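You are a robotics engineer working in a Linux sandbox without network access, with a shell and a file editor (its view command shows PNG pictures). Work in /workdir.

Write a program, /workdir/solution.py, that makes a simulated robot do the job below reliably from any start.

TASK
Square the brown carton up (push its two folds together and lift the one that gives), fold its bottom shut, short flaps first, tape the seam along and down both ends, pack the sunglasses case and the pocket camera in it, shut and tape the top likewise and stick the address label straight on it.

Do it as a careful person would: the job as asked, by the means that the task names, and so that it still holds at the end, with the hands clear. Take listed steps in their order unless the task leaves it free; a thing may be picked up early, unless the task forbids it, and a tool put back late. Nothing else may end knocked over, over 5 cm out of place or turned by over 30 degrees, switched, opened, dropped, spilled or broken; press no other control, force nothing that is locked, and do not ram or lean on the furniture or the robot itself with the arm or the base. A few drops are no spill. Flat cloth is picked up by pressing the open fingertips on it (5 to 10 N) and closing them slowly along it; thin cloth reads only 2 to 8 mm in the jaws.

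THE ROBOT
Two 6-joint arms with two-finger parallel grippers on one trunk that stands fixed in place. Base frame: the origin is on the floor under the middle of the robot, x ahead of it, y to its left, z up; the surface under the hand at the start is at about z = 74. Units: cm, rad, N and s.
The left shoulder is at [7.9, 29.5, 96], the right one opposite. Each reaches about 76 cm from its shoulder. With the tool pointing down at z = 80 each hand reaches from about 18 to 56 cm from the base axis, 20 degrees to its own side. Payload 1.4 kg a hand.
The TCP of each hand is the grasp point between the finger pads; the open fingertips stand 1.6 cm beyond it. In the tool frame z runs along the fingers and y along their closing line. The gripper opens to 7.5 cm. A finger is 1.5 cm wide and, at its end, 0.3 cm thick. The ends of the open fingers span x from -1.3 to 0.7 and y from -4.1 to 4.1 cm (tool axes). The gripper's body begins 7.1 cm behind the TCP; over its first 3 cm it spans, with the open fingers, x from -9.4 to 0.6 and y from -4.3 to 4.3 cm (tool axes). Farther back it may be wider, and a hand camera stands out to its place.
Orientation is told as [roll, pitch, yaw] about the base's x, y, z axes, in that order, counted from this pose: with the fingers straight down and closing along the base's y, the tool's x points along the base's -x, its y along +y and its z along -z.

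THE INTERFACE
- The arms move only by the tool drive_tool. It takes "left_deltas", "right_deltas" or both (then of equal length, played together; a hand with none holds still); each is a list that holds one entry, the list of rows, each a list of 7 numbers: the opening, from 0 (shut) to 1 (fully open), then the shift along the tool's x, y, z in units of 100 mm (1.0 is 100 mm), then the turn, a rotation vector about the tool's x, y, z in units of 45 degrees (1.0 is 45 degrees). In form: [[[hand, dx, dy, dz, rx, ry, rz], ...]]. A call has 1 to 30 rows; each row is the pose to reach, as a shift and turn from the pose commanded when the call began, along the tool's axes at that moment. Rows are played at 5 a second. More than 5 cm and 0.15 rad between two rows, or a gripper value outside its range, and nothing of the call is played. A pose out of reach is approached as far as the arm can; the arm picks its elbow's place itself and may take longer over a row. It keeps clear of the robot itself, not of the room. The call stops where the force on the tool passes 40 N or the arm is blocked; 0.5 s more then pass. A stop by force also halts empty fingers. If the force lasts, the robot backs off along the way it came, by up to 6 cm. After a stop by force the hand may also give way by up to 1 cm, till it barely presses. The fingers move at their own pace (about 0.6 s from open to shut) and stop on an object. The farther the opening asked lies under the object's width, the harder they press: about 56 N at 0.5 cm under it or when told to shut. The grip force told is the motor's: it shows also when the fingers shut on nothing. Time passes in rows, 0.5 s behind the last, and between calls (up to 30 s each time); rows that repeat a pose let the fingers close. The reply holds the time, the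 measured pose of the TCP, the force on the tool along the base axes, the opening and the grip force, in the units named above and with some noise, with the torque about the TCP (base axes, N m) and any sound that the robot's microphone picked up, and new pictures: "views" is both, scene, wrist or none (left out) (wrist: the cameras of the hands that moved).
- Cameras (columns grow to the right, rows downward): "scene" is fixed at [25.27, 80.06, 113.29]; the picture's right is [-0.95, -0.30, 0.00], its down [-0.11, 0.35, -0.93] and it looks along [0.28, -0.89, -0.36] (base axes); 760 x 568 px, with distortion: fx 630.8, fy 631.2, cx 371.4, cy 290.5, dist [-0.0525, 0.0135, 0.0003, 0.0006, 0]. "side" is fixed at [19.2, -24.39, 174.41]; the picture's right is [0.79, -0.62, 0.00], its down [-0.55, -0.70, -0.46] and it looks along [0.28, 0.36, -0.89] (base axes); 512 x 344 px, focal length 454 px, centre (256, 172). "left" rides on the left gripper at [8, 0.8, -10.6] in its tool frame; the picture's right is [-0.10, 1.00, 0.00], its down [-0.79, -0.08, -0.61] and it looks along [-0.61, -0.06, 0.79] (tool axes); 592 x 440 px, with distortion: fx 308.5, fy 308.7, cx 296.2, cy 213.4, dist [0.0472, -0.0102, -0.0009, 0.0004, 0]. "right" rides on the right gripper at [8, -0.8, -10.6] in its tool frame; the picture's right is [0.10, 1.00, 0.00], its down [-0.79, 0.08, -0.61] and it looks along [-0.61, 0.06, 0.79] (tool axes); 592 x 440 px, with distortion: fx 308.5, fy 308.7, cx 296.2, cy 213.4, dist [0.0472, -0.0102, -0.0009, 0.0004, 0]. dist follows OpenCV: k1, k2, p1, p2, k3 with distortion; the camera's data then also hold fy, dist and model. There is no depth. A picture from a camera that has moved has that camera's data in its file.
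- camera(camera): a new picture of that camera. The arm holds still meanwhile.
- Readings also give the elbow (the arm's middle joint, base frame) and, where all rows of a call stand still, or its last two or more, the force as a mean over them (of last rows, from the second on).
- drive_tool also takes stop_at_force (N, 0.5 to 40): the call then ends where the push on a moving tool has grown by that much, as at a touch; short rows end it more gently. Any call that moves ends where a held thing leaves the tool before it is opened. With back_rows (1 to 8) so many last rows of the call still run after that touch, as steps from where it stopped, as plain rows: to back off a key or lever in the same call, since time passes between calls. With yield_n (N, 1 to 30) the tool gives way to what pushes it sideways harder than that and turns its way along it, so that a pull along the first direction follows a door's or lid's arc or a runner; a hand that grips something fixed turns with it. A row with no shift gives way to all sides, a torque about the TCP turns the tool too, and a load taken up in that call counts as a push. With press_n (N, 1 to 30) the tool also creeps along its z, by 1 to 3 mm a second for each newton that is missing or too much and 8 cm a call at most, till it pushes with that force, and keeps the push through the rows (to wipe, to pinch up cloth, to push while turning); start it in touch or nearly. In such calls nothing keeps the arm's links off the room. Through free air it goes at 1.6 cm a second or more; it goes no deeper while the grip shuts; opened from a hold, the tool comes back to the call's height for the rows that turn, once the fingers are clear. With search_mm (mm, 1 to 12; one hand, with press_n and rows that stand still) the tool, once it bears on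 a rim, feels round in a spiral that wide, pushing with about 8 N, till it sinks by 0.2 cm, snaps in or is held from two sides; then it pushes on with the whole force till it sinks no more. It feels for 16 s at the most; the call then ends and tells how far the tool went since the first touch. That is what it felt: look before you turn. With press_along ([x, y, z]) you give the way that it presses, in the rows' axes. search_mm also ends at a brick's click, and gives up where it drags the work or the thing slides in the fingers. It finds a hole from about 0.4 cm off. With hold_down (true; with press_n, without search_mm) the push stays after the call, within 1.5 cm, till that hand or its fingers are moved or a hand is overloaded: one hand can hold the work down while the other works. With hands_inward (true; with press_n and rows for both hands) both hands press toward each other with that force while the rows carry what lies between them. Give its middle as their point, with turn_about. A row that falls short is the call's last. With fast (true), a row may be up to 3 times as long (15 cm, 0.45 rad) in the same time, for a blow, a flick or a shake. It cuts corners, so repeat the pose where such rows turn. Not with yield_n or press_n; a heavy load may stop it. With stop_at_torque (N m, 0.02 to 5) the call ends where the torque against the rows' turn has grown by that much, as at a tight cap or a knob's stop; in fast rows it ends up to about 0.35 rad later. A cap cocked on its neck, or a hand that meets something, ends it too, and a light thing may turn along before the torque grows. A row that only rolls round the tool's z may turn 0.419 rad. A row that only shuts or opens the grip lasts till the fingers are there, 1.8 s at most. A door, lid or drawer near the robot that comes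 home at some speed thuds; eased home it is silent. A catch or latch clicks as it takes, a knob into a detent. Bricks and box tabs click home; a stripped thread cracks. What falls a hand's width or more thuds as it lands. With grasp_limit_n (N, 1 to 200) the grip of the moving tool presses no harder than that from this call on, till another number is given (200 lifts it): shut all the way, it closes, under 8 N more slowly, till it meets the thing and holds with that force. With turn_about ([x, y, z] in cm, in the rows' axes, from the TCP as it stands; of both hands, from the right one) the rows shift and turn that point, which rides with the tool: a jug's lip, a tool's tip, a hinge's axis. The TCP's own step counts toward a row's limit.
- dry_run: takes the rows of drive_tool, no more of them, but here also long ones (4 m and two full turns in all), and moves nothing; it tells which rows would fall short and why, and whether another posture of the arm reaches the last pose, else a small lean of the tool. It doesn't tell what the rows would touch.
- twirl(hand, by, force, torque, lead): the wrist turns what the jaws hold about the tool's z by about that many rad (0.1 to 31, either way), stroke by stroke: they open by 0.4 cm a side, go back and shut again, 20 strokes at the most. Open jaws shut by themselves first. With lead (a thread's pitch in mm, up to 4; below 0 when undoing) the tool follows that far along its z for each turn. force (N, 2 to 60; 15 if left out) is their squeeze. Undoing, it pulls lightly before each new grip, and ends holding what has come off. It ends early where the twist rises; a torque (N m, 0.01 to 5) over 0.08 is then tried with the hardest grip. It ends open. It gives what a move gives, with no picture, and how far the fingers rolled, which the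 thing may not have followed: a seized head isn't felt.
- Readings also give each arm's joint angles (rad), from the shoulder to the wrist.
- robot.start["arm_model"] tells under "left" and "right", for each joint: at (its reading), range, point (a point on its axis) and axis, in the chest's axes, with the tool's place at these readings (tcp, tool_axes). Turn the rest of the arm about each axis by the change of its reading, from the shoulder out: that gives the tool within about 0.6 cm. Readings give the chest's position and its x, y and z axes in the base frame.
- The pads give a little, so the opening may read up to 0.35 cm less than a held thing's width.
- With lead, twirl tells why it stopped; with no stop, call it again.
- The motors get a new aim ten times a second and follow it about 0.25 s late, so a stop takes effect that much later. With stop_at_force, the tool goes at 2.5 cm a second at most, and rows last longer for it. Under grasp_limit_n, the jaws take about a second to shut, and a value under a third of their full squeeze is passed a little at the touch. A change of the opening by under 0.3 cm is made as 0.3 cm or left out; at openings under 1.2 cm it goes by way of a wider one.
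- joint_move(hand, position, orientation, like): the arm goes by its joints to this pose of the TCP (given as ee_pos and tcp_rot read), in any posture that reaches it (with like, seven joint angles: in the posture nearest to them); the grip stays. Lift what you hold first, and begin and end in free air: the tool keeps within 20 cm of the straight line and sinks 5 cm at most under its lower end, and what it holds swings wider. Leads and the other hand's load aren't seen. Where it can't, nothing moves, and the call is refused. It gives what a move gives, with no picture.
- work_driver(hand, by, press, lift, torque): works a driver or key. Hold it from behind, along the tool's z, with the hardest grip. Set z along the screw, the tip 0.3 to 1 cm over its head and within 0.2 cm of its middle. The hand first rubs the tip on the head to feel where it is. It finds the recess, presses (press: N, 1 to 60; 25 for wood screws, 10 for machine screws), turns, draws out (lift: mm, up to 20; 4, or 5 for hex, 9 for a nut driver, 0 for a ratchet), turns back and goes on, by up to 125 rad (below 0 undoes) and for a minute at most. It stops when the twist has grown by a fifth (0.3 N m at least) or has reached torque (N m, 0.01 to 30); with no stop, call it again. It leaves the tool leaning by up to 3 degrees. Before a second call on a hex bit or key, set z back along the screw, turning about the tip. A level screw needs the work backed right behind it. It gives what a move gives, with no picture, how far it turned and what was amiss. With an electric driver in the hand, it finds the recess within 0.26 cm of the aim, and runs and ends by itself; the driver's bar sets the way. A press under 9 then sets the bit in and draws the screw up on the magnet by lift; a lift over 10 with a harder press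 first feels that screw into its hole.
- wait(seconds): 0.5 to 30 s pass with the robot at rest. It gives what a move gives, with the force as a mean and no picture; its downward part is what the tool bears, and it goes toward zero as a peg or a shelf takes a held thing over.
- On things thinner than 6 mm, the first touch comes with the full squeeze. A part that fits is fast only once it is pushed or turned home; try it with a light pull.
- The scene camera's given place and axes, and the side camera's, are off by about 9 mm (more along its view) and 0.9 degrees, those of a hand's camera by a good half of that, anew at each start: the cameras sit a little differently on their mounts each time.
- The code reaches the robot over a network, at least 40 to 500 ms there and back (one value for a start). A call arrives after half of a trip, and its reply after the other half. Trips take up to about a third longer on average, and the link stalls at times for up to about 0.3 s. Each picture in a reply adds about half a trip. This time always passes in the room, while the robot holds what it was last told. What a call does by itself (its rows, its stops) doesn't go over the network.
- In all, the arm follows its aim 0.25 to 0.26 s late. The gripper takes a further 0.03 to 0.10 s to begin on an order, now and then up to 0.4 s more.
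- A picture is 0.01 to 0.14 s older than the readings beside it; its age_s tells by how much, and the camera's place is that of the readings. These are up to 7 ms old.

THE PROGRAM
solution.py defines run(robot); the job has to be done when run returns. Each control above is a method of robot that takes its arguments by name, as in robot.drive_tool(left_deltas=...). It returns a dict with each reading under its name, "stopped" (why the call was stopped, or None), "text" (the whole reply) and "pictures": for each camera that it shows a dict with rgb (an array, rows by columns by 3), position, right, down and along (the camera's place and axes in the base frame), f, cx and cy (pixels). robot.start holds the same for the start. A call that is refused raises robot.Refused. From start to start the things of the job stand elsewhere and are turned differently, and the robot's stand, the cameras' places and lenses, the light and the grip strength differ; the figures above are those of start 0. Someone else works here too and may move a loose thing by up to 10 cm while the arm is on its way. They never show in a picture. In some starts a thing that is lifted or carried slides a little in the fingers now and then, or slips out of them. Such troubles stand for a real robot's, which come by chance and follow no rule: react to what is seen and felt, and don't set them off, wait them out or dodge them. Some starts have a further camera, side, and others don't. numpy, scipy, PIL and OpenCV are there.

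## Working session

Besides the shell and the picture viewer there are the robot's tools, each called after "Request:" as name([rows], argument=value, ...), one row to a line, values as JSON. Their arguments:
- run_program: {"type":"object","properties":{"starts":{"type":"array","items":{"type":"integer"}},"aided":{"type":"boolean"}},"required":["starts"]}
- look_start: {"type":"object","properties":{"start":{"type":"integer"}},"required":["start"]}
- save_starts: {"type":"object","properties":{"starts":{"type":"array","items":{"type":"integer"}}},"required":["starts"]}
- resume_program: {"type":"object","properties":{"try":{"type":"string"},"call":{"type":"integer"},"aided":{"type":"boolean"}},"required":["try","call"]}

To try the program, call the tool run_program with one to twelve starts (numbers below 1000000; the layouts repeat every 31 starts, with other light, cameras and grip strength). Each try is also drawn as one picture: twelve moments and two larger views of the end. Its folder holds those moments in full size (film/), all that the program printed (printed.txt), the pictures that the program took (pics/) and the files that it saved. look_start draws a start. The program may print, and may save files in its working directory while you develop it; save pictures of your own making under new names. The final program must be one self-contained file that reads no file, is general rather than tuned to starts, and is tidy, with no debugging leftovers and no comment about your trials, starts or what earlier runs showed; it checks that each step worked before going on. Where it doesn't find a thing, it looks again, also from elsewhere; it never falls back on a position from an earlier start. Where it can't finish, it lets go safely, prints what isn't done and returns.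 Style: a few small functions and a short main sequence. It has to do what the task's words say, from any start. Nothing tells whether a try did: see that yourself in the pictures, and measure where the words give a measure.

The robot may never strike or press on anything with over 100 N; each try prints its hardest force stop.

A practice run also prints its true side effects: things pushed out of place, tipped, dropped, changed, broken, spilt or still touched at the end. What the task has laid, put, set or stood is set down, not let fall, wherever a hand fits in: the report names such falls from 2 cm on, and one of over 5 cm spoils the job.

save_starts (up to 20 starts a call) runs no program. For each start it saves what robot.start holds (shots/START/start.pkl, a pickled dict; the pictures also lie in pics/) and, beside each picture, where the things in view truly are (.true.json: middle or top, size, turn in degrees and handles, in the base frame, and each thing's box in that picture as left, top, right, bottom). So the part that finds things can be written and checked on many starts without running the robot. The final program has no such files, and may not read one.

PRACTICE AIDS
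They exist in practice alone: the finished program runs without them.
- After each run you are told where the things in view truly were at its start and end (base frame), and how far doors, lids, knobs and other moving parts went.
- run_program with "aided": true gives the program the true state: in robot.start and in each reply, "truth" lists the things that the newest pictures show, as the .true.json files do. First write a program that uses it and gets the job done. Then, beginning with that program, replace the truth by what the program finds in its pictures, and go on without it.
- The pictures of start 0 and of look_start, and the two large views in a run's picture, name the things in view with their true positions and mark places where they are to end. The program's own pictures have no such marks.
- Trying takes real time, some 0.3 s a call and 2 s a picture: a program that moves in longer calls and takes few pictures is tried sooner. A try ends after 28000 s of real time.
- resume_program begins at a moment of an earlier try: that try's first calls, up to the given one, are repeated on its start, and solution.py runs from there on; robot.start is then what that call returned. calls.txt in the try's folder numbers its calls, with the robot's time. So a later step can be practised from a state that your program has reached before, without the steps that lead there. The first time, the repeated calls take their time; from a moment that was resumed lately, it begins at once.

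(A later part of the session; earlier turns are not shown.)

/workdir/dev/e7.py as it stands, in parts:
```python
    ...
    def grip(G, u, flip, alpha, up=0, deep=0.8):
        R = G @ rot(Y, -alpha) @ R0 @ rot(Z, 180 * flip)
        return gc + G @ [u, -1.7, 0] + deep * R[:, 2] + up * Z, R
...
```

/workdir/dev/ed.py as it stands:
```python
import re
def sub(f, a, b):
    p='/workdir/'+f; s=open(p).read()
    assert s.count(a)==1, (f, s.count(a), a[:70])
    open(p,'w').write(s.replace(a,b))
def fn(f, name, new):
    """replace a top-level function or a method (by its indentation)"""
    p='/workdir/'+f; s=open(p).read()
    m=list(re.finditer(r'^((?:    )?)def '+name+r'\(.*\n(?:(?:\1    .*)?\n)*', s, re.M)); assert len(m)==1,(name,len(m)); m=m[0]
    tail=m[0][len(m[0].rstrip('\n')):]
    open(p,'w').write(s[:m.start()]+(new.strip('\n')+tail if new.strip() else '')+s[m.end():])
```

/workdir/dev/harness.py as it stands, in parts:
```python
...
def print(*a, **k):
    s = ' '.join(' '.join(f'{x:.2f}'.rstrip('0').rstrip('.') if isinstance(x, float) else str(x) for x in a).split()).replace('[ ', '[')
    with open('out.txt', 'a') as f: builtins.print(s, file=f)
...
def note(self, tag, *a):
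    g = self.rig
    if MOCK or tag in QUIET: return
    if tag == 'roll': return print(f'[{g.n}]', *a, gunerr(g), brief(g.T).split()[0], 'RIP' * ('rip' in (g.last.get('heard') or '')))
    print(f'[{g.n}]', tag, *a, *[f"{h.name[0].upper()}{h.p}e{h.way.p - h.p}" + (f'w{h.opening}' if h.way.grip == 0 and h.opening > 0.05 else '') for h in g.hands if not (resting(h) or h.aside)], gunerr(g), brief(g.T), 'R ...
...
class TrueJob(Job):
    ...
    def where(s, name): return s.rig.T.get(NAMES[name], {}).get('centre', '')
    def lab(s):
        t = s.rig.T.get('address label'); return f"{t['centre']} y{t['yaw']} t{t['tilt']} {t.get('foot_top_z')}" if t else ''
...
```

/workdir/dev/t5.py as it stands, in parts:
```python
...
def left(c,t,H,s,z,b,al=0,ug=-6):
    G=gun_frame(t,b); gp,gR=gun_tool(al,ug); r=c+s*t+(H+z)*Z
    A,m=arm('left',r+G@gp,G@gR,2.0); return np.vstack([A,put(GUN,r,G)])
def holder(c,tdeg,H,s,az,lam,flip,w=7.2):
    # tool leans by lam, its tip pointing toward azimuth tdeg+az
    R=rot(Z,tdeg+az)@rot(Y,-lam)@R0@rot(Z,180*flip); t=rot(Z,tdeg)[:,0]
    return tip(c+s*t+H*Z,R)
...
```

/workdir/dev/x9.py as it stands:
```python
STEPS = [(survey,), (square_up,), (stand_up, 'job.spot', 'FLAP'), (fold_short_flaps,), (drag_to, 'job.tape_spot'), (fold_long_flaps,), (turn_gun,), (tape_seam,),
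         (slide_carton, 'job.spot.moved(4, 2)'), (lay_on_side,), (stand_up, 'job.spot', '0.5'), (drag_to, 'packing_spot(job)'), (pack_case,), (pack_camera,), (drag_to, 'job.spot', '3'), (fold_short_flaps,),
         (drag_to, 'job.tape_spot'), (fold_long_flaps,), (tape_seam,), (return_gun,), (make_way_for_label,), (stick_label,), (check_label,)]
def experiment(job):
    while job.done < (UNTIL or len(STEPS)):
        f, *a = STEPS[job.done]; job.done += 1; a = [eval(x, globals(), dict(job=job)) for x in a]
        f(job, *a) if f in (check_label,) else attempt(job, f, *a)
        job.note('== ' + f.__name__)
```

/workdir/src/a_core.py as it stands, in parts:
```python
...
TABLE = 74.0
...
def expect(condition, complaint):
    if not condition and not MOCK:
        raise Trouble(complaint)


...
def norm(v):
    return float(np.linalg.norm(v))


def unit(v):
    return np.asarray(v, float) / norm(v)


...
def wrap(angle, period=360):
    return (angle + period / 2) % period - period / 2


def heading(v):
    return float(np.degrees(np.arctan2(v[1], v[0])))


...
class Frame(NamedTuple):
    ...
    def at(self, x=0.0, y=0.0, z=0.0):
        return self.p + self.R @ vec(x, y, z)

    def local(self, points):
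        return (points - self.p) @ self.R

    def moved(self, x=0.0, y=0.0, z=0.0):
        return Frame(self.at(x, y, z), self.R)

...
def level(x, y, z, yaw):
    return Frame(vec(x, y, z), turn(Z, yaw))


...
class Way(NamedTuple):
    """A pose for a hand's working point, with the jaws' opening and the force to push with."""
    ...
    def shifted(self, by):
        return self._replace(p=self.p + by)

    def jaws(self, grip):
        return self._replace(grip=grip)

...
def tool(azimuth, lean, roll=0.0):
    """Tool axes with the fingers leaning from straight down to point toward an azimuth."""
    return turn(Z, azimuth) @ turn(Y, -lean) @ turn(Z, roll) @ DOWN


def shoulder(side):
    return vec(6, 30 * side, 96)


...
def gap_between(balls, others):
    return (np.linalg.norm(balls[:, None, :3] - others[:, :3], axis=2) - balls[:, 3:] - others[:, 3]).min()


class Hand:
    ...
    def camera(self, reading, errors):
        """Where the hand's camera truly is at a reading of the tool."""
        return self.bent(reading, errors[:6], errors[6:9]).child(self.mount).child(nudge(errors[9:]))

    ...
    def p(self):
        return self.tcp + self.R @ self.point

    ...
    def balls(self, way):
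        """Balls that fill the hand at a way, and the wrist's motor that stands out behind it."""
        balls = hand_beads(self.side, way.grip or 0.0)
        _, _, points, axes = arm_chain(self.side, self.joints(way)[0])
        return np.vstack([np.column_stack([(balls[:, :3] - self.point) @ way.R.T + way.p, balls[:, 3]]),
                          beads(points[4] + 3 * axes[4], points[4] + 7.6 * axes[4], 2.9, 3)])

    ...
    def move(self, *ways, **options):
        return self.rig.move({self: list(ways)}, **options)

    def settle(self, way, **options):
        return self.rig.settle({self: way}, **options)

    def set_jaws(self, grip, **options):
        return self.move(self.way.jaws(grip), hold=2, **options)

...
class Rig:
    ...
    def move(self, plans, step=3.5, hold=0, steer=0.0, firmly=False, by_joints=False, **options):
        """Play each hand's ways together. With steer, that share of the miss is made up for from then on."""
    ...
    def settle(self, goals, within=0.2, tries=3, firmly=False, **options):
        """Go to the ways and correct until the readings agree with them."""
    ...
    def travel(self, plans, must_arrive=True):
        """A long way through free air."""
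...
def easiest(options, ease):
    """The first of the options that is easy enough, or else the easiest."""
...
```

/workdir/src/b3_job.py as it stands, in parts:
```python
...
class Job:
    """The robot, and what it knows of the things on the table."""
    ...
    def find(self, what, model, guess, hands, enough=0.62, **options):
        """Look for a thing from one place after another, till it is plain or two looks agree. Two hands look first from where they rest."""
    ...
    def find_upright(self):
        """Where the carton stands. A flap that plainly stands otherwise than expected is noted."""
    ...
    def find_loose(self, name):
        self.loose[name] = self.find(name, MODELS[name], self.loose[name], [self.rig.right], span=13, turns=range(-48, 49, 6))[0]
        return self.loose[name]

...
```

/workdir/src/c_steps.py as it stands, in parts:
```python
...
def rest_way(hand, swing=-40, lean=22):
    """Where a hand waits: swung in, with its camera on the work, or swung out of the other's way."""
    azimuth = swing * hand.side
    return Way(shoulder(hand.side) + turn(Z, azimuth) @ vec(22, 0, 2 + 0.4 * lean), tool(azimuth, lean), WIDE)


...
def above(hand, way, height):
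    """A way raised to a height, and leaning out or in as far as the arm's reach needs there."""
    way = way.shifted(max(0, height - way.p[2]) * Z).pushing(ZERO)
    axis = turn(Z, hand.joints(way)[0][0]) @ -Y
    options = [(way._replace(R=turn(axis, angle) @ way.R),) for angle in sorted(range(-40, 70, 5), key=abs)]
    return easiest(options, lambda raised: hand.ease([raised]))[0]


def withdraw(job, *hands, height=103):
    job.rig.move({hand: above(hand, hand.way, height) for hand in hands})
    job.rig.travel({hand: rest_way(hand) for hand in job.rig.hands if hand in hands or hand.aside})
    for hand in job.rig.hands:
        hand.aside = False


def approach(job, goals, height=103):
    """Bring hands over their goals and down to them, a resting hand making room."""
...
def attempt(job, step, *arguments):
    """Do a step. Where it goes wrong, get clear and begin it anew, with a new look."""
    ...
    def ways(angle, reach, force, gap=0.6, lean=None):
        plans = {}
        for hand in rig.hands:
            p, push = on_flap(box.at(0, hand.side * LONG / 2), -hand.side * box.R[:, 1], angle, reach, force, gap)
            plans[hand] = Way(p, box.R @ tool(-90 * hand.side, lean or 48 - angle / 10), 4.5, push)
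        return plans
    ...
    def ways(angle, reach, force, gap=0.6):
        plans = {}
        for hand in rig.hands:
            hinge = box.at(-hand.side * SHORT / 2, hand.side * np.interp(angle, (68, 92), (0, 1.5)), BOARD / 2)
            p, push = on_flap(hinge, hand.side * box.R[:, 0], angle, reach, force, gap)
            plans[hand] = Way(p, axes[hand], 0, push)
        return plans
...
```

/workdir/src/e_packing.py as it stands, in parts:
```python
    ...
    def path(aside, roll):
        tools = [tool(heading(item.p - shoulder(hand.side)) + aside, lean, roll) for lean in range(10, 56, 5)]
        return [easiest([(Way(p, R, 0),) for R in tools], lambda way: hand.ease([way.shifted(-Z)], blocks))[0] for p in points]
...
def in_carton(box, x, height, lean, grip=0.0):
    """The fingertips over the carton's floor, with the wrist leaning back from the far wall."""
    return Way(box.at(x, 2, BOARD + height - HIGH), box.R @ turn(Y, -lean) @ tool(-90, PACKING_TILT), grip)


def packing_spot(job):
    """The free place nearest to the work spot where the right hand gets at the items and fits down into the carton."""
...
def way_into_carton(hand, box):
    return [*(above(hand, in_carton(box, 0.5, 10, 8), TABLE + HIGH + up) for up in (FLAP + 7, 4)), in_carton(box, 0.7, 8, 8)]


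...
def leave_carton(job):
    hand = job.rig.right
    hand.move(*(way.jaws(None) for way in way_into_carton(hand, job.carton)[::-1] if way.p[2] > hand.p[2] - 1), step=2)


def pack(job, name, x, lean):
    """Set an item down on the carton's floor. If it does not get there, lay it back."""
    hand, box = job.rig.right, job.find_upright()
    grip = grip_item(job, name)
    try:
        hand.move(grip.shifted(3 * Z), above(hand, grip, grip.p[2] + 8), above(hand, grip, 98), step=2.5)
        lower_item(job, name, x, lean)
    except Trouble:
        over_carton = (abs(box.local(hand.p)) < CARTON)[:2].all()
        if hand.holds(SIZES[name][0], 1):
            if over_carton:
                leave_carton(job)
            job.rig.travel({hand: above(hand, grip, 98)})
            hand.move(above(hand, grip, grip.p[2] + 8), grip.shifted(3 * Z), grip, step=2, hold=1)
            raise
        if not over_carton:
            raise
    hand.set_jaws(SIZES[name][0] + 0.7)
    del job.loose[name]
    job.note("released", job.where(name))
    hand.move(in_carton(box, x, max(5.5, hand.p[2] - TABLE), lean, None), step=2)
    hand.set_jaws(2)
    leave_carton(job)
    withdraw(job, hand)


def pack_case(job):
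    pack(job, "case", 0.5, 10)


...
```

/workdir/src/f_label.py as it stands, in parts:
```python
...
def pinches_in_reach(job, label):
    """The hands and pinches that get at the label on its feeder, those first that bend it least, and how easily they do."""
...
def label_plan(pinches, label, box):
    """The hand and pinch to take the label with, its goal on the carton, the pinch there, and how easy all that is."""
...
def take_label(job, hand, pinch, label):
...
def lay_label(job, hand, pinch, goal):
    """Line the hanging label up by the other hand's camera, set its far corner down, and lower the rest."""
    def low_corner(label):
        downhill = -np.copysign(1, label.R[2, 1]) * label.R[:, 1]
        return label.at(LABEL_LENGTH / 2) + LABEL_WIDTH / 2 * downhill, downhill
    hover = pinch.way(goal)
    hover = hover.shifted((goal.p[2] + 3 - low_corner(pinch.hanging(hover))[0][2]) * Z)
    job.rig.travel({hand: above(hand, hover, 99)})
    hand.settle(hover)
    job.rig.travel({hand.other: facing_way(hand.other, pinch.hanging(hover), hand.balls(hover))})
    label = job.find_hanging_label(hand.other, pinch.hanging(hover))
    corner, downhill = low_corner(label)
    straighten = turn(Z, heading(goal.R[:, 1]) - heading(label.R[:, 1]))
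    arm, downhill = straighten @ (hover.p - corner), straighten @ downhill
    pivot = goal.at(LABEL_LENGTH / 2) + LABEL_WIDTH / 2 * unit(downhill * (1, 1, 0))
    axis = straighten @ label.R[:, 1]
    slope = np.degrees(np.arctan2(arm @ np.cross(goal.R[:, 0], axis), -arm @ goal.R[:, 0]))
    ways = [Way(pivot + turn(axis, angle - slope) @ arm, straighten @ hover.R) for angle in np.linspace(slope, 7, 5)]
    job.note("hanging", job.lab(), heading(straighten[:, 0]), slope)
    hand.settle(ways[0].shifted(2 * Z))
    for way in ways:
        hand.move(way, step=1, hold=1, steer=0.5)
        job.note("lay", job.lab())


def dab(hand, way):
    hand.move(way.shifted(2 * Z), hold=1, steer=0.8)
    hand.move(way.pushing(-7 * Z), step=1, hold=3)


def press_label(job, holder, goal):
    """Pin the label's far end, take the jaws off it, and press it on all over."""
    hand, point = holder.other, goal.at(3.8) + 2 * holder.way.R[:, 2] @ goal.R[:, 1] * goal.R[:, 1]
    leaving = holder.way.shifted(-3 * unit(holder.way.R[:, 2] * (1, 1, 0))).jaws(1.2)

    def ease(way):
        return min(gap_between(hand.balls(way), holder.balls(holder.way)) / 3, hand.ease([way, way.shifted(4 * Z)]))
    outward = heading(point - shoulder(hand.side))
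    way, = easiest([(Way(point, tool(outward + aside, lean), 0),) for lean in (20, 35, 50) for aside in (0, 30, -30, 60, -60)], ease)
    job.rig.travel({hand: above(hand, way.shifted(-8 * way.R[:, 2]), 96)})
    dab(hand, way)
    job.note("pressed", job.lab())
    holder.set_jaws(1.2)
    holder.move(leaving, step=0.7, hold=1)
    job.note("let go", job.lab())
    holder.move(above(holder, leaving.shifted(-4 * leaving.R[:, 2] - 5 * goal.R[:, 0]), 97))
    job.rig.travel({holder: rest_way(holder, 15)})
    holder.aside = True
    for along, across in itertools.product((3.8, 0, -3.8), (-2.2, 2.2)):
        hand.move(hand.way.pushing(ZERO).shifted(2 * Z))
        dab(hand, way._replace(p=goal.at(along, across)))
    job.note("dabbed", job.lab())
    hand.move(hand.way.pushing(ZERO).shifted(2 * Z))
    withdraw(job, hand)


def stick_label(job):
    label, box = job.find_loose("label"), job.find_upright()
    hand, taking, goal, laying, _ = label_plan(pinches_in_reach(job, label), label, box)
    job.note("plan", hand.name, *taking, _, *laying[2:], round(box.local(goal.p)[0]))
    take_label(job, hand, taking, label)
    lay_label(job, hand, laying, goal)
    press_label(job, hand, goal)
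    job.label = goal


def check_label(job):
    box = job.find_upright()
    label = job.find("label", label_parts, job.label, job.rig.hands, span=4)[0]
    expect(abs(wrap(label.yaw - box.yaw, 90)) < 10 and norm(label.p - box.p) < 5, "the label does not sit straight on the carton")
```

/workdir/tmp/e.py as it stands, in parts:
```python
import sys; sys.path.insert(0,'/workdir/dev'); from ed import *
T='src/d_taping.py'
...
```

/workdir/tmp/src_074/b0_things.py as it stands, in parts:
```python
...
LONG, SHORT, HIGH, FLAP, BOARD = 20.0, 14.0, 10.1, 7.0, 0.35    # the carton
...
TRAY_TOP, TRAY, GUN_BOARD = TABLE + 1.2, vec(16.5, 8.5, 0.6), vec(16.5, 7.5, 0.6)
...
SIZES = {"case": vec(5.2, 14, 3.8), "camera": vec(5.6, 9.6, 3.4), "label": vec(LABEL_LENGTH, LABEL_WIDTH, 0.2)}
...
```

```bash
cd /workdir && python3 - <<'E'
import sys; sys.path.insert(0,'/workdir/dev')
from ed import *
fn('src/f_label.py','press_label','''def dabbing_ways(hand, point):
    outward = heading(point - shoulder(hand.side))
    return [(hand, Way(point, tool(outward + aside, lean), 0)) for lean in (20, 35, 50) for aside in (0, 30, -30, 60, -60)]


def let_go_of_label(job, holder, goal):
    """Pin the label's far end with the other hand, and take the jaws off it."""
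    point = goal.at(3.8) + 2 * holder.way.R[:, 2] @ goal.R[:, 1] * goal.R[:, 1]
    leaving = holder.way.shifted(-3 * unit(holder.way.R[:, 2] * (1, 1, 0))).jaws(1.2)
    away = [(above(holder, leaving.shifted(-share * (4 * leaving.R[:, 2] + 5 * goal.R[:, 0])), 97),) for share in (1, 0.5, 0)]

    def ease(hand, way):
        return min(gap_between(hand.balls(way), holder.balls(holder.way)) / 3, hand.ease([way, way.shifted(4 * Z)]))
    hand, way = easiest(dabbing_ways(holder.other, point), ease)
    job.rig.travel({hand: above(hand, way.shifted(-8 * way.R[:, 2]), 96)})
    dab(hand, way)
    job.note("pressed", job.lab())
    holder.set_jaws(1.2)
    holder.move(leaving, step=0.7, hold=1)
    job.note("let go", job.lab())
    holder.move(*easiest(away, lambda way: holder.ease([way])))
    job.rig.travel({holder: rest_way(holder, 15)})
    holder.aside = True
    hand.move(way.shifted(2 * Z))
    withdraw(job, hand)
''')
fn('src/f_label.py','stick_label','''def place_label(job):
    if job.label is None:
        label, box = job.find_loose("label"), job.find_upright()
        hand, taking, goal, laying, _ = label_plan(pinches_in_reach(job, label), label, box)
        job.note("plan", hand.name, *taking, _, *laying[2:], round(box.local(goal.p)[0]))
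        take_label(job, hand, taking, label)
        lay_label(job, hand, laying, goal)
        let_go_of_label(job, hand, goal)
''')
fn('src/f_label.py','check_label','''def press_label(job):
    """Press the label on all over, and see that it sits straight."""
    points = [job.label.at(along, across) for along, across in itertools.product((3.8, 0, -3.8), (-2.2, 2.2))]
    options = [option for hand in job.rig.hands for option in dabbing_ways(hand, job.label.p)]
    hand, way = easiest(sorted(options, key=lambda option: option[1].R[2, 2].round(2)),
                        lambda hand, way: hand.ease([way._replace(p=point + 2 * Z) for point in points]))
    approach(job, {hand: way._replace(p=points[0] + 2 * Z)}, 96)
    for point in points:
        dab(hand, way._replace(p=point))
        hand.move(way._replace(p=point + 2 * Z))
    job.note("dabbed", job.lab())
    withdraw(job, hand)
    box = job.find_upright()
    job.label = job.find("label", label_parts, job.label, job.rig.hands, span=4)[0]
    expect(abs(wrap(job.label.yaw - box.yaw, 90)) < 10 and norm(job.label.p - box.p) < 5, "the label does not sit straight on the carton")
''')
sub('src/f_label.py',"    hand.settle(ways[0].shifted(2 * Z))\n","    hand.settle(ways[0].shifted(2 * Z))\n    job.label = goal\n")
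sub('src/e_packing.py','''def pack(job, name, x, lean):''','''def lay_back(job, grip):
    hand = job.rig.right
    job.rig.travel({hand: above(hand, grip, 98)})
    hand.move(above(hand, grip, grip.p[2] + 8), grip.shifted(3 * Z), grip, step=2, hold=1)


def fallen(job, name, grip):
    """Where to look for an item that has slipped out of the jaws."""
    hand = job.rig.right
    floor = TRAY_TOP if (abs(job.tray.local(hand.p)) < TRAY)[:2].all() else TABLE
    return level(*hand.p[:2], floor + SIZES[name][2] / 2, job.loose[name].yaw + heading(hand.R[:, 1]) - heading(grip.R[:, 1]))


def pack(job, name, x, lean):''')
sub('src/e_packing.py','''            job.rig.travel({hand: above(hand, grip, 98)})
            hand.move(above(hand, grip, grip.p[2] + 8), grip.shifted(3 * Z), grip, step=2, hold=1)
            raise
        if not over_carton:
            raise
''','''            lay_back(job, grip)
            raise
        if not over_carton:
            job.loose[name] = fallen(job, name, grip)
            raise
''')
sub('src/e_packing.py','''    pack(job, "case", 0.5, 10)
''','''    if "case" in job.loose:
        pack(job, "case", 0.5, 10)
''')
fn('src/e_packing.py','pack_camera','''def draw_case_aside(job):
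    """Draw the case to the near wall, to make room for the camera."""
    hand, box = job.rig.right, job.find_upright()
    over, *ways = way_into_carton(hand, box)
    approach(job, {hand: over}, 98)
    places = ((1.5, 5.5, 10), (4.8, 5.5, 20), (4.8, 2.5, 20), (-1.2, 2.5, 6), (-0.5, 5.5, 6))
    hand.move(*ways, *(in_carton(box, *place) for place in places), step=1.2)
    job.note("slid", job.where("case"))
    leave_carton(job)
    withdraw(job, hand)


def pack_camera(job):
    if "camera" in job.loose:
        draw_case_aside(job)
        pack(job, "camera", 3.3, 17)
''')
sub('dev/x9.py','(stick_label,), (check_label,)','(place_label,), (press_label,)')
sub('dev/x9.py','f(job, *a) if f in (check_label,) else attempt(job, f, *a)','attempt(job, f, *a)')
open('src/g_main.py','w').write('''

# ---------------------------------------------------------------- the job

def open_carton(job):
    attempt(job, survey)
    attempt(job, square_up)


def fold_flaps(job):
    attempt(job, fold_short_flaps)
    attempt(job, drag_to, job.tape_spot)
    attempt(job, fold_long_flaps)


def shut_bottom(job):
    attempt(job, stand_up, job.spot, FLAP)
    fold_flaps(job)


def tape_bottom(job):
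    attempt(job, turn_gun)
    attempt(job, tape_seam)


def fill_carton(job):
    attempt(job, slide_carton, job.spot.moved(4, 2))
    attempt(job, lay_on_side)
    attempt(job, stand_up, job.spot, 0.5)
    attempt(job, drag_to, packing_spot(job))
    attempt(job, pack_case)
    attempt(job, pack_camera)


def shut_top(job):
    attempt(job, drag_to, job.spot, 3)
    fold_flaps(job)


def tape_top(job):
    attempt(job, tape_seam)
    attempt(job, return_gun)


def stick_label(job):
    attempt(job, make_way_for_label)
    attempt(job, place_label)
    attempt(job, press_label)


def run(robot):
    job = Job(robot)
    stages = [open_carton, shut_bottom, tape_bottom, fill_carton, shut_top, tape_top, stick_label]
    for k, stage in enumerate(stages):
        try:
            stage(job)
        except Trouble:
            print("Not done:", ", ".join(left.__name__.replace("_", " ") for left in stages[k:]))
            return
    print("The carton is packed, taped and labelled.")
''')
E
dev/mk x9.py && time dev/mock
```

```text
calls 550 seconds 927.6
grip_gun l.things 31 4:-0.2@1395 14:-0.2@1395 21:-0.2@1395 0:-0.1@1395 1:-0.1@1395
release_gun l.things 31 4:-0.2@1408 14:-0.2@1408 21:-0.2@1408 0:-0.1@1408 1:-0.1@1408
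stand_up r.deck 11 17:-0.4@1169 3:-0.3@1168 6:-0.3@1168 19:-0.3@1169 30:-0.3@1168
lay_strip arms 6 7:0.7@1565 13:0.7@1565 30:0.7@1565 11:0.9@1565 26:0.9@1565
fold_long_flaps r.reach 1 8:0.2@1302
grip_item r.reach 3 9:1.1@1693 23:1.7@1693 10:1.9@1693
pack r.reach 2 9:2.0@1741 23:3.0@1741
grip_item r.things 1 10:-0.2@1694
crease_walls l.things 1 18:-0.4@1110
push l.deck 1 19:-0.2@1065
let_go_of_label r.deck 1 20:0.3@1948
real	3m32.601s
user	6m53.753s
sys	0m0.946s
```

Request:
run_program(starts=[62,67,71,72,73,84,85,87,75,78,80,88], aided=true)

```text
start 62: the program ran to its end; ended at 1053 s after 589 calls; force stops 2, the hardest at 48 N; side effects: lost case was dropped, not set down; picture: runs/077_start62/film.png
truly, at the start (base frame, cm): brown carton middle [47.4, 25.4, 74.2], turned -90.0 degrees; sunglasses case middle [64.2, -14.2, 77.1], turned 96.0 degrees; brown carton inside top [42.9, 25.4, 81.3], turned -90.0 degrees; pocket camera middle [72.4, -13.3, 76.9], turned 96.0 degrees; address label middle [52.4, -15.5, 82.7], turned 96.0 degrees; brown carton front bottom flap middle [38.7, 25.4, 74.2], turned to 0.0 degrees (shut 90.0, open 0.0); brown carton left bottom flap middle [39.1, 28.4, 74.8], turned to 0.0 degrees (shut 90.0, open 0.0); brown carton back bottom flap middle [38.7, 11.4, 75.1], turned to 0.0 degrees (shut 90.0, open 0.0); brown carton left wall middle [47.4, 28.4, 74.8], turned to 2.0 degrees (shut 90.0, open 0.0); brown carton back wall middle [47.4, 11.4, 75.1], turned to 178.0 degrees (shut 90.0, open 0.0); brown carton right wall middle [47.4, 8.4, 74.4], turned to 2.0 degrees (shut 90.0, open 0.0); brown carton left top flap middle [55.6, 28.4, 74.8], turned to 0.0 degrees (shut 90.0, open 0.0);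 brown carton front top flap middle [56.0, 25.4, 74.2], turned to 0.0 degrees (shut 90.0, open 0.0); brown carton back top flap middle [56.0, 11.4, 75.1], turned to 0.0 degrees (shut 90.0, open 0.0); brown carton right top flap middle [55.6, 8.4, 74.4], turned to -0.0 degrees (shut 90.0, open 0.0); blue tape gun middle [51.2, 46.6, 78.1], turned 6.0 degrees
truly, at the end (base frame, cm): brown carton middle [42.8, 8.5, 79.2], turned -55.0 degrees; sunglasses case middle [58.4, 1.1, 75.9], turned 111.0 degrees; brown carton inside top [36.9, 4.5, 74.8], turned -55.0 degrees; pocket camera middle [72.5, -13.3, 76.9], turned 96.0 degrees; address label middle [52.4, -15.6, 82.7], turned 96.0 degrees; brown carton left top flap middle [31.3, 12.6, 87.5], turned to 0.0 degrees (shut 90.0, open 0.0); brown carton back top flap middle [31.4, -0.1, 87.9], turned to 0.3 degrees (shut 90.0, open 0.0); brown carton front top flap middle [42.8, 8.5, 87.9], turned to 0.2 degrees (shut 90.0, open 0.0); brown carton left wall middle [31.3, 12.6, 79.2], turned to 87.7 degrees (shut 90.0, open 0.0); brown carton right top flap middle [42.9, -4.1, 87.5], turned to -0.0 degrees (shut 90.0, open 0.0); brown carton back wall middle [31.3, -0.1, 79.2], turned to 92.3 degrees (shut 90.0, open 0.0); brown carton left bottom flap middle [33.4, 9.8, 74.6], turned to 89.9 degrees (shut 90.0, open 0.0); brown carton right wall middle [42.9, -4.1, 79.2], turned to 87.7 degrees (shut 90.0, open 0.0); brown carton back bottom flap middle [34.3, 2.0, 74.2], turned to 90.2 degrees (shut 90.0, open 0.0); brown carton front bottom flap middle [39.9, 6.5, 74.2], turned to 90.2 degrees (shut 90.0, open 0.0); label feeder middle [49.9, -15.9, 78.9], turned 96.0 degrees
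truly, parts that move: brown carton front bottom flap turns from 90 (shut) to 0 (open) degrees: 0 at the start, 0 to 90.3 on the way, 90.2 at the end; brown carton left bottom flap turns from 90 (shut) to 0 (open) degrees: 0 at the start, 0 to 146.7 on the way, 89.9 at the end; brown carton back bottom flap turns from 90 (shut) to 0 (open) degrees: 0 at the start, -6.2 to 90.3 on the way, 90.2 at the end; brown carton left wall turns from 90 (shut) to 0 (open) degrees: 2 at the start, 2 to 135 on the way, 87.7 at the end; brown carton back wall turns from 90 (shut) to 0 (open) degrees: 178 at the start, 45 to 178 on the way, 92.3 at the end; brown carton right wall turns from 90 (shut) to 0 (open) degrees: 2 at the start, 2 to 135 on the way, 87.7 at the end; brown carton left top flap turns from 90 (shut) to 0 (open) degrees: 0 at the start, 0 to 0 on the way, 0 at the end; brown carton front top flap turns from 90 (shut) to 0 (open) degrees: 0 at the start, -2.9 to 2.5 on the way, 0.2 at the end

start 67: the program ran to its end; ended at 1497 s after 920 calls; force stops 0; side effects: none; picture: runs/077_start67/film.png
truly, at the start (base frame, cm): brown carton middle [46.1, 18.1, 74.2], turned -99.0 degrees; sunglasses case middle [48.9, -18.1, 77.1], turned 106.0 degrees; brown carton inside top [41.7, 18.8, 81.3], turned -99.0 degrees; pocket camera middle [56.9, -15.8, 76.9], turned 106.0 degrees; address label middle [37.6, -21.4, 82.7], turned 106.0 degrees; brown carton back bottom flap middle [35.5, 5.6, 75.1], turned to 0.0 degrees (shut 90.0, open 0.0); brown carton right bottom flap middle [35.5, 2.5, 74.4], turned to -0.0 degrees (shut 90.0, open 0.0); label feeder middle [35.1, -22.2, 78.9], turned 106.0 degrees; brown carton front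 bottom flap middle [37.6, 19.4, 74.2], turned to 0.0 degrees (shut 90.0, open 0.0); brown carton left bottom flap middle [38.4, 22.3, 74.8], turned to 0.0 degrees (shut 90.0, open 0.0); brown carton back wall middle [44.1, 4.3, 75.1], turned to 178.0 degrees (shut 90.0, open 0.0); brown carton right wall middle [43.6, 1.3, 74.4], turned to 2.0 degrees (shut 90.0, open 0.0); brown carton left wall middle [46.6, 21.1, 74.8], turned to 2.0 degrees (shut 90.0, open 0.0); lost property board middle [44.6, -19.4, 74.6], turned 106.0 degrees; brown carton back top flap middle [52.6, 3.0, 75.1], turned to 0.0 degrees (shut 90.0, open 0.0); brown carton right top flap middle [51.8, 0.1, 74.4], turned to -0.0 degrees (shut 90.0, open 0.0)
truly, at the end (base frame, cm): brown carton middle [44.0, 4.8, 79.2], turned -129.0 degrees; sunglasses case middle [35.3, 11.7, 76.6], turned 47.0 degrees; pocket camera middle [41.6, 7.8, 76.4], turned 49.0 degrees; address label middle [39.8, 8.3, 84.5], turned 144.0 degrees; brown carton back top flap middle [35.4, 11.5, 84.3], turned to 90.2 degrees (shut 90.0, open 0.0); brown carton right top flap middle [34.1, 4.2, 83.9], turned to 90.0 degrees (shut 90.0, open 0.0); brown carton back wall middle [32.7, 13.7, 79.2], turned to 91.2 degrees (shut 90.0, open 0.0); brown carton left top flap middle [42.5, 14.4, 83.9], turned to 90.0 degrees (shut 90.0, open 0.0); brown carton front top flap middle [41.2, 7.1, 84.3], turned to 90.3 degrees (shut 90.0, open 0.0); label feeder middle [35.1, -22.2, 78.9], turned 106.0 degrees; brown carton right wall middle [31.9, 1.4, 79.2], turned to 88.8 degrees (shut 90.0, open 0.0); brown carton back bottom flap middle [35.4, 11.5, 74.2], turned to 90.0 degrees (shut 90.0, open 0.0); brown carton left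 wall middle [44.7, 17.2, 79.2], turned to 88.8 degrees (shut 90.0, open 0.0); brown carton left bottom flap middle [42.5, 14.4, 74.5], turned to 89.7 degrees (shut 90.0, open 0.0); brown carton front bottom flap middle [41.2, 7.1, 74.2], turned to 90.0 degrees (shut 90.0, open 0.0); lost property board middle [44.6, -19.4, 74.6], turned 106.0 degrees
truly, parts that move: brown carton back bottom flap turns from 90 (shut) to 0 (open) degrees: 0 at the start, -6.5 to 90.3 on the way, 90 at the end; brown carton right bottom flap turns from 90 (shut) to 0 (open) degrees: -0 at the start, -0.1 to 148.2 on the way, 89.7 at the end; brown carton front bottom flap turns from 90 (shut) to 0 (open) degrees: 0 at the start, -0.5 to 90.4 on the way, 90 at the end; brown carton left bottom flap turns from 90 (shut) to 0 (open) degrees: 0 at the start, 0 to 148.4 on the way, 89.7 at the end; brown carton back wall turns from 90 (shut) to 0 (open) degrees: 178 at the start, 45 to 178 on the way, 91.2 at the end; brown carton right wall turns from 90 (shut) to 0 (open) degrees: 2 at the start, 2 to 135 on the way, 88.8 at the end; brown carton left wall turns from 90 (shut) to 0 (open) degrees: 2 at the start, 2 to 135 on the way, 88.8 at the end; brown carton back top flap turns from 90 (shut) to 0 (open) degrees: 0 at the start, -5 to 90.3 on the way, 90.2 at the end

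start 71: the program ran to its end; ended at 1673 s after 891 calls; force stops 0; side effects: none; picture: runs/077_start71/film.png
truly, at the start (base frame, cm): brown carton middle [47.9, 15.0, 74.2], turned -85.0 degrees; sunglasses case middle [58.1, -26.8, 77.1], turned 82.0 degrees; brown carton inside top [43.5, 14.6, 81.3], turned -85.0 degrees; pocket camera middle [66.3, -28.0, 76.9], turned 82.0 degrees; address label middle [46.4, -25.2, 82.7], turned 82.0 degrees; brown carton front bottom flap middle [39.3, 14.3, 74.2], turned to 0.0 degrees (shut 90.0, open 0.0); brown carton back bottom flap middle [40.5, 0.3, 75.1], turned to 0.0 degrees (shut 90.0, open 0.0); brown carton left bottom flap middle [39.4, 17.3, 74.8], turned to 0.0 degrees (shut 90.0, open 0.0); brown carton right bottom flap middle [41.2, -2.6, 74.4], turned to -0.0 degrees (shut 90.0, open 0.0); brown carton back wall middle [49.1, 1.1, 75.1], turned to 178.0 degrees (shut 90.0, open 0.0); brown carton left wall middle [47.7, 18.0, 74.8], turned to 2.0 degrees (shut 90.0, open 0.0); brown carton right wall middle [49.4, -1.9, 74.4], turned to 2.0 degrees (shut 90.0, open 0.0); label feeder middle [43.8, -24.9, 78.9], turned 82.0 degrees; brown carton left top flap middle [55.9, 18.7, 74.8], turned to 0.0 degrees (shut 90.0, open 0.0); brown carton front top flap middle [56.5, 15.8, 74.2], turned to 0.0 degrees (shut 90.0, open 0.0); brown carton back top flap middle [57.7, 1.8, 75.1], turned to 0.0 degrees (shut 90.0, open 0.0)
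truly, at the end (base frame, cm): brown carton middle [47.1, 1.9, 79.2], turned -90.0 degrees; sunglasses case middle [35.6, 2.6, 76.6], turned 90.0 degrees; brown carton inside top [40.0, 2.0, 74.8], turned -90.0 degrees; pocket camera middle [43.7, 3.0, 76.4], turned 88.0 degrees; address label middle [38.3, 2.7, 84.5], turned 8.0 degrees; brown carton left top flap middle [40.0, 8.5, 83.9], turned to 89.9 degrees (shut 90.0, open 0.0); brown carton back top flap middle [36.3, 1.7, 84.3], turned to 90.2 degrees (shut 90.0, open 0.0); brown carton right top flap middle [39.9, -4.8, 83.9], turned to 89.9 degrees (shut 90.0, open 0.0); brown carton back wall middle [32.8, 1.8, 79.2], turned to 91.2 degrees (shut 90.0, open 0.0); brown carton left wall middle [40.0, 12.0, 79.2], turned to 88.8 degrees (shut 90.0, open 0.0); brown carton front top flap middle [43.6, 2.0, 84.3], turned to 90.2 degrees (shut 90.0, open 0.0); brown carton right wall middle [39.9, -8.3, 79.2], turned to 88.8 degrees (shut 90.0, open 0.0); label feeder middle [43.8, -24.9, 78.9], turned 82.0 degrees; brown carton left bottom flap middle [40.0, 8.5, 74.5], turned to 89.7 degrees (shut 90.0, open 0.0); brown carton back bottom flap middle [36.3, 1.7, 74.2], turned to 90.0 degrees (shut 90.0, open 0.0); brown carton front bottom flap middle [43.6, 2.0, 74.2], turned to 90.0 degrees (shut 90.0, open 0.0)
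truly, parts that move: brown carton front bottom flap turns from 90 (shut) to 0 (open) degrees: 0 at the start, 0 to 90.3 on the way, 90 at the end; brown carton back bottom flap turns from 90 (shut) to 0 (open) degrees: 0 at the start, -5.4 to 90.3 on the way, 90 at the end; brown carton left bottom flap turns from 90 (shut) to 0 (open) degrees: 0 at the start, -0.1 to 147.7 on the way, 89.7 at the end; brown carton right bottom flap turns from 90 (shut) to 0 (open) degrees: -0 at the start, -0 to 147.2 on the way, 89.7 at the end; brown carton back wall turns from 90 (shut) to 0 (open) degrees: 178 at the start, 45 to 178 on the way, 91.2 at the end; brown carton left wall turns from 90 (shut) to 0 (open) degrees: 2 at the start, 2 to 135 on the way, 88.8 at the end; brown carton right wall turns from 90 (shut) to 0 (open) degrees: 2 at the start, 2 to 135 on the way, 88.8 at the end; brown carton left top flap turns from 90 (shut) to 0 (open) degrees: 0 at the start, -0.1 to 138.2 on the way, 89.9 at the end

start 72: the program ran to its end; ended at 412 s after 213 calls; force stops 0; side effects: none; picture: runs/077_start72/film.png
truly, at the start (base frame, cm): brown carton middle [53.3, 24.8, 74.2], turned -79.0 degrees; sunglasses case middle [56.9, -15.1, 77.1], turned -179.0 degrees; brown carton inside top [48.9, 24.0, 81.3], turned -79.0 degrees; pocket camera middle [56.8, -6.8, 76.9], turned -179.0 degrees; address label middle [57.1, -26.9, 82.7], turned -179.0 degrees; brown carton front bottom flap middle [44.8, 23.2, 74.2], turned to 0.0 degrees (shut 90.0, open 0.0); brown carton left bottom flap middle [44.6, 26.3, 74.8], turned to 0.0 degrees (shut 90.0, open 0.0); brown carton back bottom flap middle [47.4, 9.5, 75.1], turned to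 0.0 degrees (shut 90.0, open 0.0); brown carton right bottom flap middle [48.3, 6.6, 74.4], turned to -0.0 degrees (shut 90.0, open 0.0); label feeder middle [57.2, -29.5, 78.9], turned -179.0 degrees; brown carton left wall middle [52.7, 27.8, 74.8], turned to 2.0 degrees (shut 90.0, open 0.0); brown carton back wall middle [55.8, 11.1, 75.1], turned to 178.0 degrees (shut 90.0, open 0.0); brown carton right wall middle [56.4, 8.1, 74.4], turned to 2.0 degrees (shut 90.0, open 0.0); brown carton left top flap middle [60.8, 29.3, 74.8], turned to 0.0 degrees (shut 90.0, open 0.0); lost property board middle [57.0, -19.6, 74.6], turned -179.0 degrees; brown carton front top flap middle [61.8, 26.4, 74.2], turned to 0.0 degrees (shut 90.0, open 0.0)
truly, at the end (base frame, cm): sunglasses case middle [56.9, -15.1, 77.1], turned -179.0 degrees; pocket camera middle [56.8, -6.8, 76.9], turned -179.0 degrees; address label middle [57.1, -26.9, 82.7], turned -179.0 degrees
truly, parts that move: brown carton front bottom flap turns from 90 (shut) to 0 (open) degrees: 0 at the start, 0 to 0.1 on the way, 0 at the end; brown carton left bottom flap turns from 90 (shut) to 0 (open) degrees: 0 at the start, 0 to 1.4 on the way, 1.4 at the end; brown carton back bottom flap turns from 90 (shut) to 0 (open) degrees: 0 at the start, 0 to 0 on the way, 0 at the end; brown carton right bottom flap turns from 90 (shut) to 0 (open) degrees: -0 at the start, -0 to 0.9 on the way, 0.9 at the end; brown carton left wall turns from 90 (shut) to 0 (open) degrees: 2 at the start, 2 to 59.3 on the way, 47.4 at the end; brown carton back wall turns from 90 (shut) to 0 (open) degrees: 178 at the start, 120.7 to 178 on the way, 132.6 at the end; brown carton right wall turns from 90 (shut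) to 0 (open) degrees: 2 at the start, 2 to 59.3 on the way, 47.4 at the end; brown carton left top flap turns from 90 (shut) to 0 (open) degrees: 0 at the start, 0 to 0.7 on the way, 0.7 at the end

start 73: the program ran to its end; ended at 1403 s after 876 calls; force stops 0; side effects: none; picture: runs/077_start73/film.png
truly, at the start (base frame, cm): brown carton middle [53.1, 22.1, 74.2], turned -90.0 degrees; sunglasses case middle [55.7, -19.3, 77.1], turned 177.0 degrees; brown carton inside top [48.7, 22.1, 81.3], turned -90.0 degrees; pocket camera middle [56.0, -11.0, 76.9], turned 177.0 degrees; address label middle [55.1, -31.1, 82.7], turned 177.0 degrees; brown carton back bottom flap middle [44.4, 8.2, 75.1], turned to 0.0 degrees (shut 90.0, open 0.0); brown carton right bottom flap middle [44.8, 5.1, 74.4], turned to -0.0 degrees (shut 90.0, open 0.0); label feeder middle [55.0, -33.7, 78.9], turned 177.0 degrees; brown carton front bottom flap middle [44.5, 22.1, 74.2], turned to 0.0 degrees (shut 90.0, open 0.0); brown carton left bottom flap middle [44.9, 25.2, 74.8], turned to 0.0 degrees (shut 90.0, open 0.0); brown carton back wall middle [53.0, 8.1, 75.1], turned to 178.0 degrees (shut 90.0, open 0.0); brown carton right wall middle [53.0, 5.1, 74.4], turned to 2.0 degrees (shut 90.0, open 0.0); brown carton left wall middle [53.2, 25.1, 74.8], turned to 2.0 degrees (shut 90.0, open 0.0); lost property board middle [55.4, -23.8, 74.6], turned 177.0 degrees
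truly, at the end (base frame, cm): brown carton middle [46.4, -3.9, 79.2], turned -134.0 degrees; sunglasses case middle [38.5, 4.4, 76.6], turned 46.0 degrees; pocket camera middle [43.5, -1.5, 76.4], turned 44.0 degrees; address label middle [42.2, -0.4, 84.5], turned -43.0 degrees; brown carton right top flap middle [36.5, -3.8, 83.9], turned to 90.0 degrees (shut 90.0, open 0.0); brown carton back top flap middle [38.4, 3.3, 84.3], turned to 90.3 degrees (shut 90.0, open 0.0); brown carton right wall middle [34.1, -6.5, 79.2], turned to 88.7 degrees (shut 90.0, open 0.0); brown carton back wall middle [35.8, 5.8, 79.2], turned to 91.3 degrees (shut 90.0, open 0.0); brown carton front top flap middle [43.8, -1.5, 84.3], turned to 90.3 degrees (shut 90.0, open 0.0); brown carton left top flap middle [45.7, 5.7, 83.9], turned to 90.0 degrees (shut 90.0, open 0.0); brown carton left wall middle [48.1, 8.3, 79.2], turned to 88.7 degrees (shut 90.0, open 0.0); brown carton back bottom flap middle [38.4, 3.3, 74.2], turned to 90.0 degrees (shut 90.0, open 0.0); brown carton front bottom flap middle [43.8, -1.5, 74.2], turned to 90.0 degrees (shut 90.0, open 0.0); brown carton left bottom flap middle [45.7, 5.7, 74.5], turned to 89.7 degrees (shut 90.0, open 0.0)
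truly, parts that move: brown carton back bottom flap turns from 90 (shut) to 0 (open) degrees: 0 at the start, -12.8 to 90.3 on the way, 90 at the end; brown carton right bottom flap turns from 90 (shut) to 0 (open) degrees: -0 at the start, -0 to 147.7 on the way, 89.7 at the end; brown carton front bottom flap turns from 90 (shut) to 0 (open) degrees: 0 at the start, 0 to 90.3 on the way, 90 at the end; brown carton left bottom flap turns from 90 (shut) to 0 (open) degrees: 0 at the start, 0 to 147.8 on the way, 89.7 at the end; brown carton back wall turns from 90 (shut) to 0 (open) degrees: 178 at the start, 45 to 178 on the way, 91.3 at the end; brown carton right wall turns from 90 (shut) to 0 (open) degrees: 2 at the start, 2 to 92.1 on the way, 88.7 at the end; brown carton left wall turns from 90 (shut) to 0 (open) degrees: 2 at the start, 2 to 135 on the way, 88.7 at the end; brown carton left top flap turns from 90 (shut) to 0 (open) degrees: 0 at the start, 0 to 138.2 on the way, 90 at the end

start 84: the program ran to its end; ended at 1696 s after 896 calls; force stops 0; side effects: none; picture: runs/077_start84/film.png
truly, at the start (base frame, cm): brown carton middle [37.5, 17.0, 74.2], turned -109.0 degrees; sunglasses case middle [41.8, -22.9, 77.1], turned 114.0 degrees; brown carton inside top [33.3, 18.4, 81.3], turned -109.0 degrees; pocket camera middle [49.4, -19.5, 76.9], turned 114.0 degrees; address label middle [31.0, -27.6, 82.7], turned 114.0 degrees; brown carton front bottom flap middle [29.3, 19.8, 74.2], turned to 0.0 degrees (shut 90.0, open 0.0); brown carton back bottom flap middle [24.9, 6.5, 75.1], turned to 0.0 degrees (shut 90.0, open 0.0); brown carton left bottom flap middle [30.6, 22.5, 74.8], turned to 0.0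 degrees (shut 90.0, open 0.0); brown carton back wall middle [33.0, 3.8, 75.1], turned to 178.0 degrees (shut 90.0, open 0.0); brown carton left wall middle [38.4, 19.9, 74.8], turned to 2.0 degrees (shut 90.0, open 0.0); label feeder middle [28.7, -28.7, 78.9], turned 114.0 degrees; brown carton front top flap middle [45.7, 14.3, 74.2], turned to 0.0 degrees (shut 90.0, open 0.0); brown carton back top flap middle [41.2, 1.0, 75.1], turned to 0.0 degrees (shut 90.0, open 0.0); brown carton left top flap middle [46.3, 17.3, 74.8], turned to 0.0 degrees (shut 90.0, open 0.0); brown carton right top flap middle [39.9, -1.7, 74.4], turned to -0.0 degrees (shut 90.0, open 0.0); lost property board middle [37.7, -24.7, 74.6], turned 114.0 degrees
truly, at the end (base frame, cm): brown carton middle [43.4, 0.1, 79.2], turned -132.0 degrees; sunglasses case middle [35.2, 8.3, 76.6], turned 49.0 degrees; brown carton inside top [38.0, 4.9, 74.8], turned -132.0 degrees; pocket camera middle [41.4, 3.4, 76.4], turned 50.0 degrees; address label middle [36.0, 6.6, 84.5], turned 136.0 degrees; brown carton back top flap middle [35.1, 7.1, 84.3], turned to 90.2 degrees (shut 90.0, open 0.0); brown carton right top flap middle [33.5, -0.1, 83.9], turned to 89.9 degrees (shut 90.0, open 0.0); brown carton back wall middle [32.4, 9.4, 79.2], turned to 91.2 degrees (shut 90.0, open 0.0); brown carton left top flap middle [42.3, 9.7, 83.9], turned to 89.9 degrees (shut 90.0, open 0.0); label feeder middle [28.7, -28.7, 78.9], turned 114.0 degrees; brown carton front top flap middle [40.7, 2.5, 84.3], turned to 90.2 degrees (shut 90.0, open 0.0); brown carton right wall middle [31.1, -2.8, 79.2], turned to 88.8 degrees (shut 90.0, open 0.0); brown carton left wall middle [44.7, 12.4, 79.2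], turned to 88.8 degrees (shut 90.0, open 0.0); brown carton back bottom flap middle [35.1, 7.1, 74.2], turned to 90.0 degrees (shut 90.0, open 0.0); lost property board middle [37.7, -24.7, 74.6], turned 114.0 degrees; brown carton left bottom flap middle [42.3, 9.7, 74.5], turned to 89.7 degrees (shut 90.0, open 0.0)
truly, parts that move: brown carton front bottom flap turns from 90 (shut) to 0 (open) degrees: 0 at the start, -1.9 to 90.4 on the way, 90 at the end; brown carton back bottom flap turns from 90 (shut) to 0 (open) degrees: 0 at the start, -24.5 to 90.3 on the way, 90 at the end; brown carton left bottom flap turns from 90 (shut) to 0 (open) degrees: 0 at the start, 0 to 147.7 on the way, 89.7 at the end; brown carton back wall turns from 90 (shut) to 0 (open) degrees: 178 at the start, 45 to 178 on the way, 91.2 at the end; brown carton left wall turns from 90 (shut) to 0 (open) degrees: 2 at the start, 2 to 135 on the way, 88.8 at the end; brown carton front top flap turns from 90 (shut) to 0 (open) degrees: 0 at the start, -2.8 to 90.4 on the way, 90.2 at the end; brown carton back top flap turns from 90 (shut) to 0 (open) degrees: 0 at the start, -2.5 to 90.3 on the way, 90.2 at the end; brown carton left top flap turns from 90 (shut) to 0 (open) degrees: 0 at the start, 0 to 138.2 on the way, 89.9 at the end

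start 85: the program ran to its end; ended at 1510 s after 903 calls; force stops 0; side effects: pocket camera was let fall 3 cm into its place; picture: runs/077_start85/film.png
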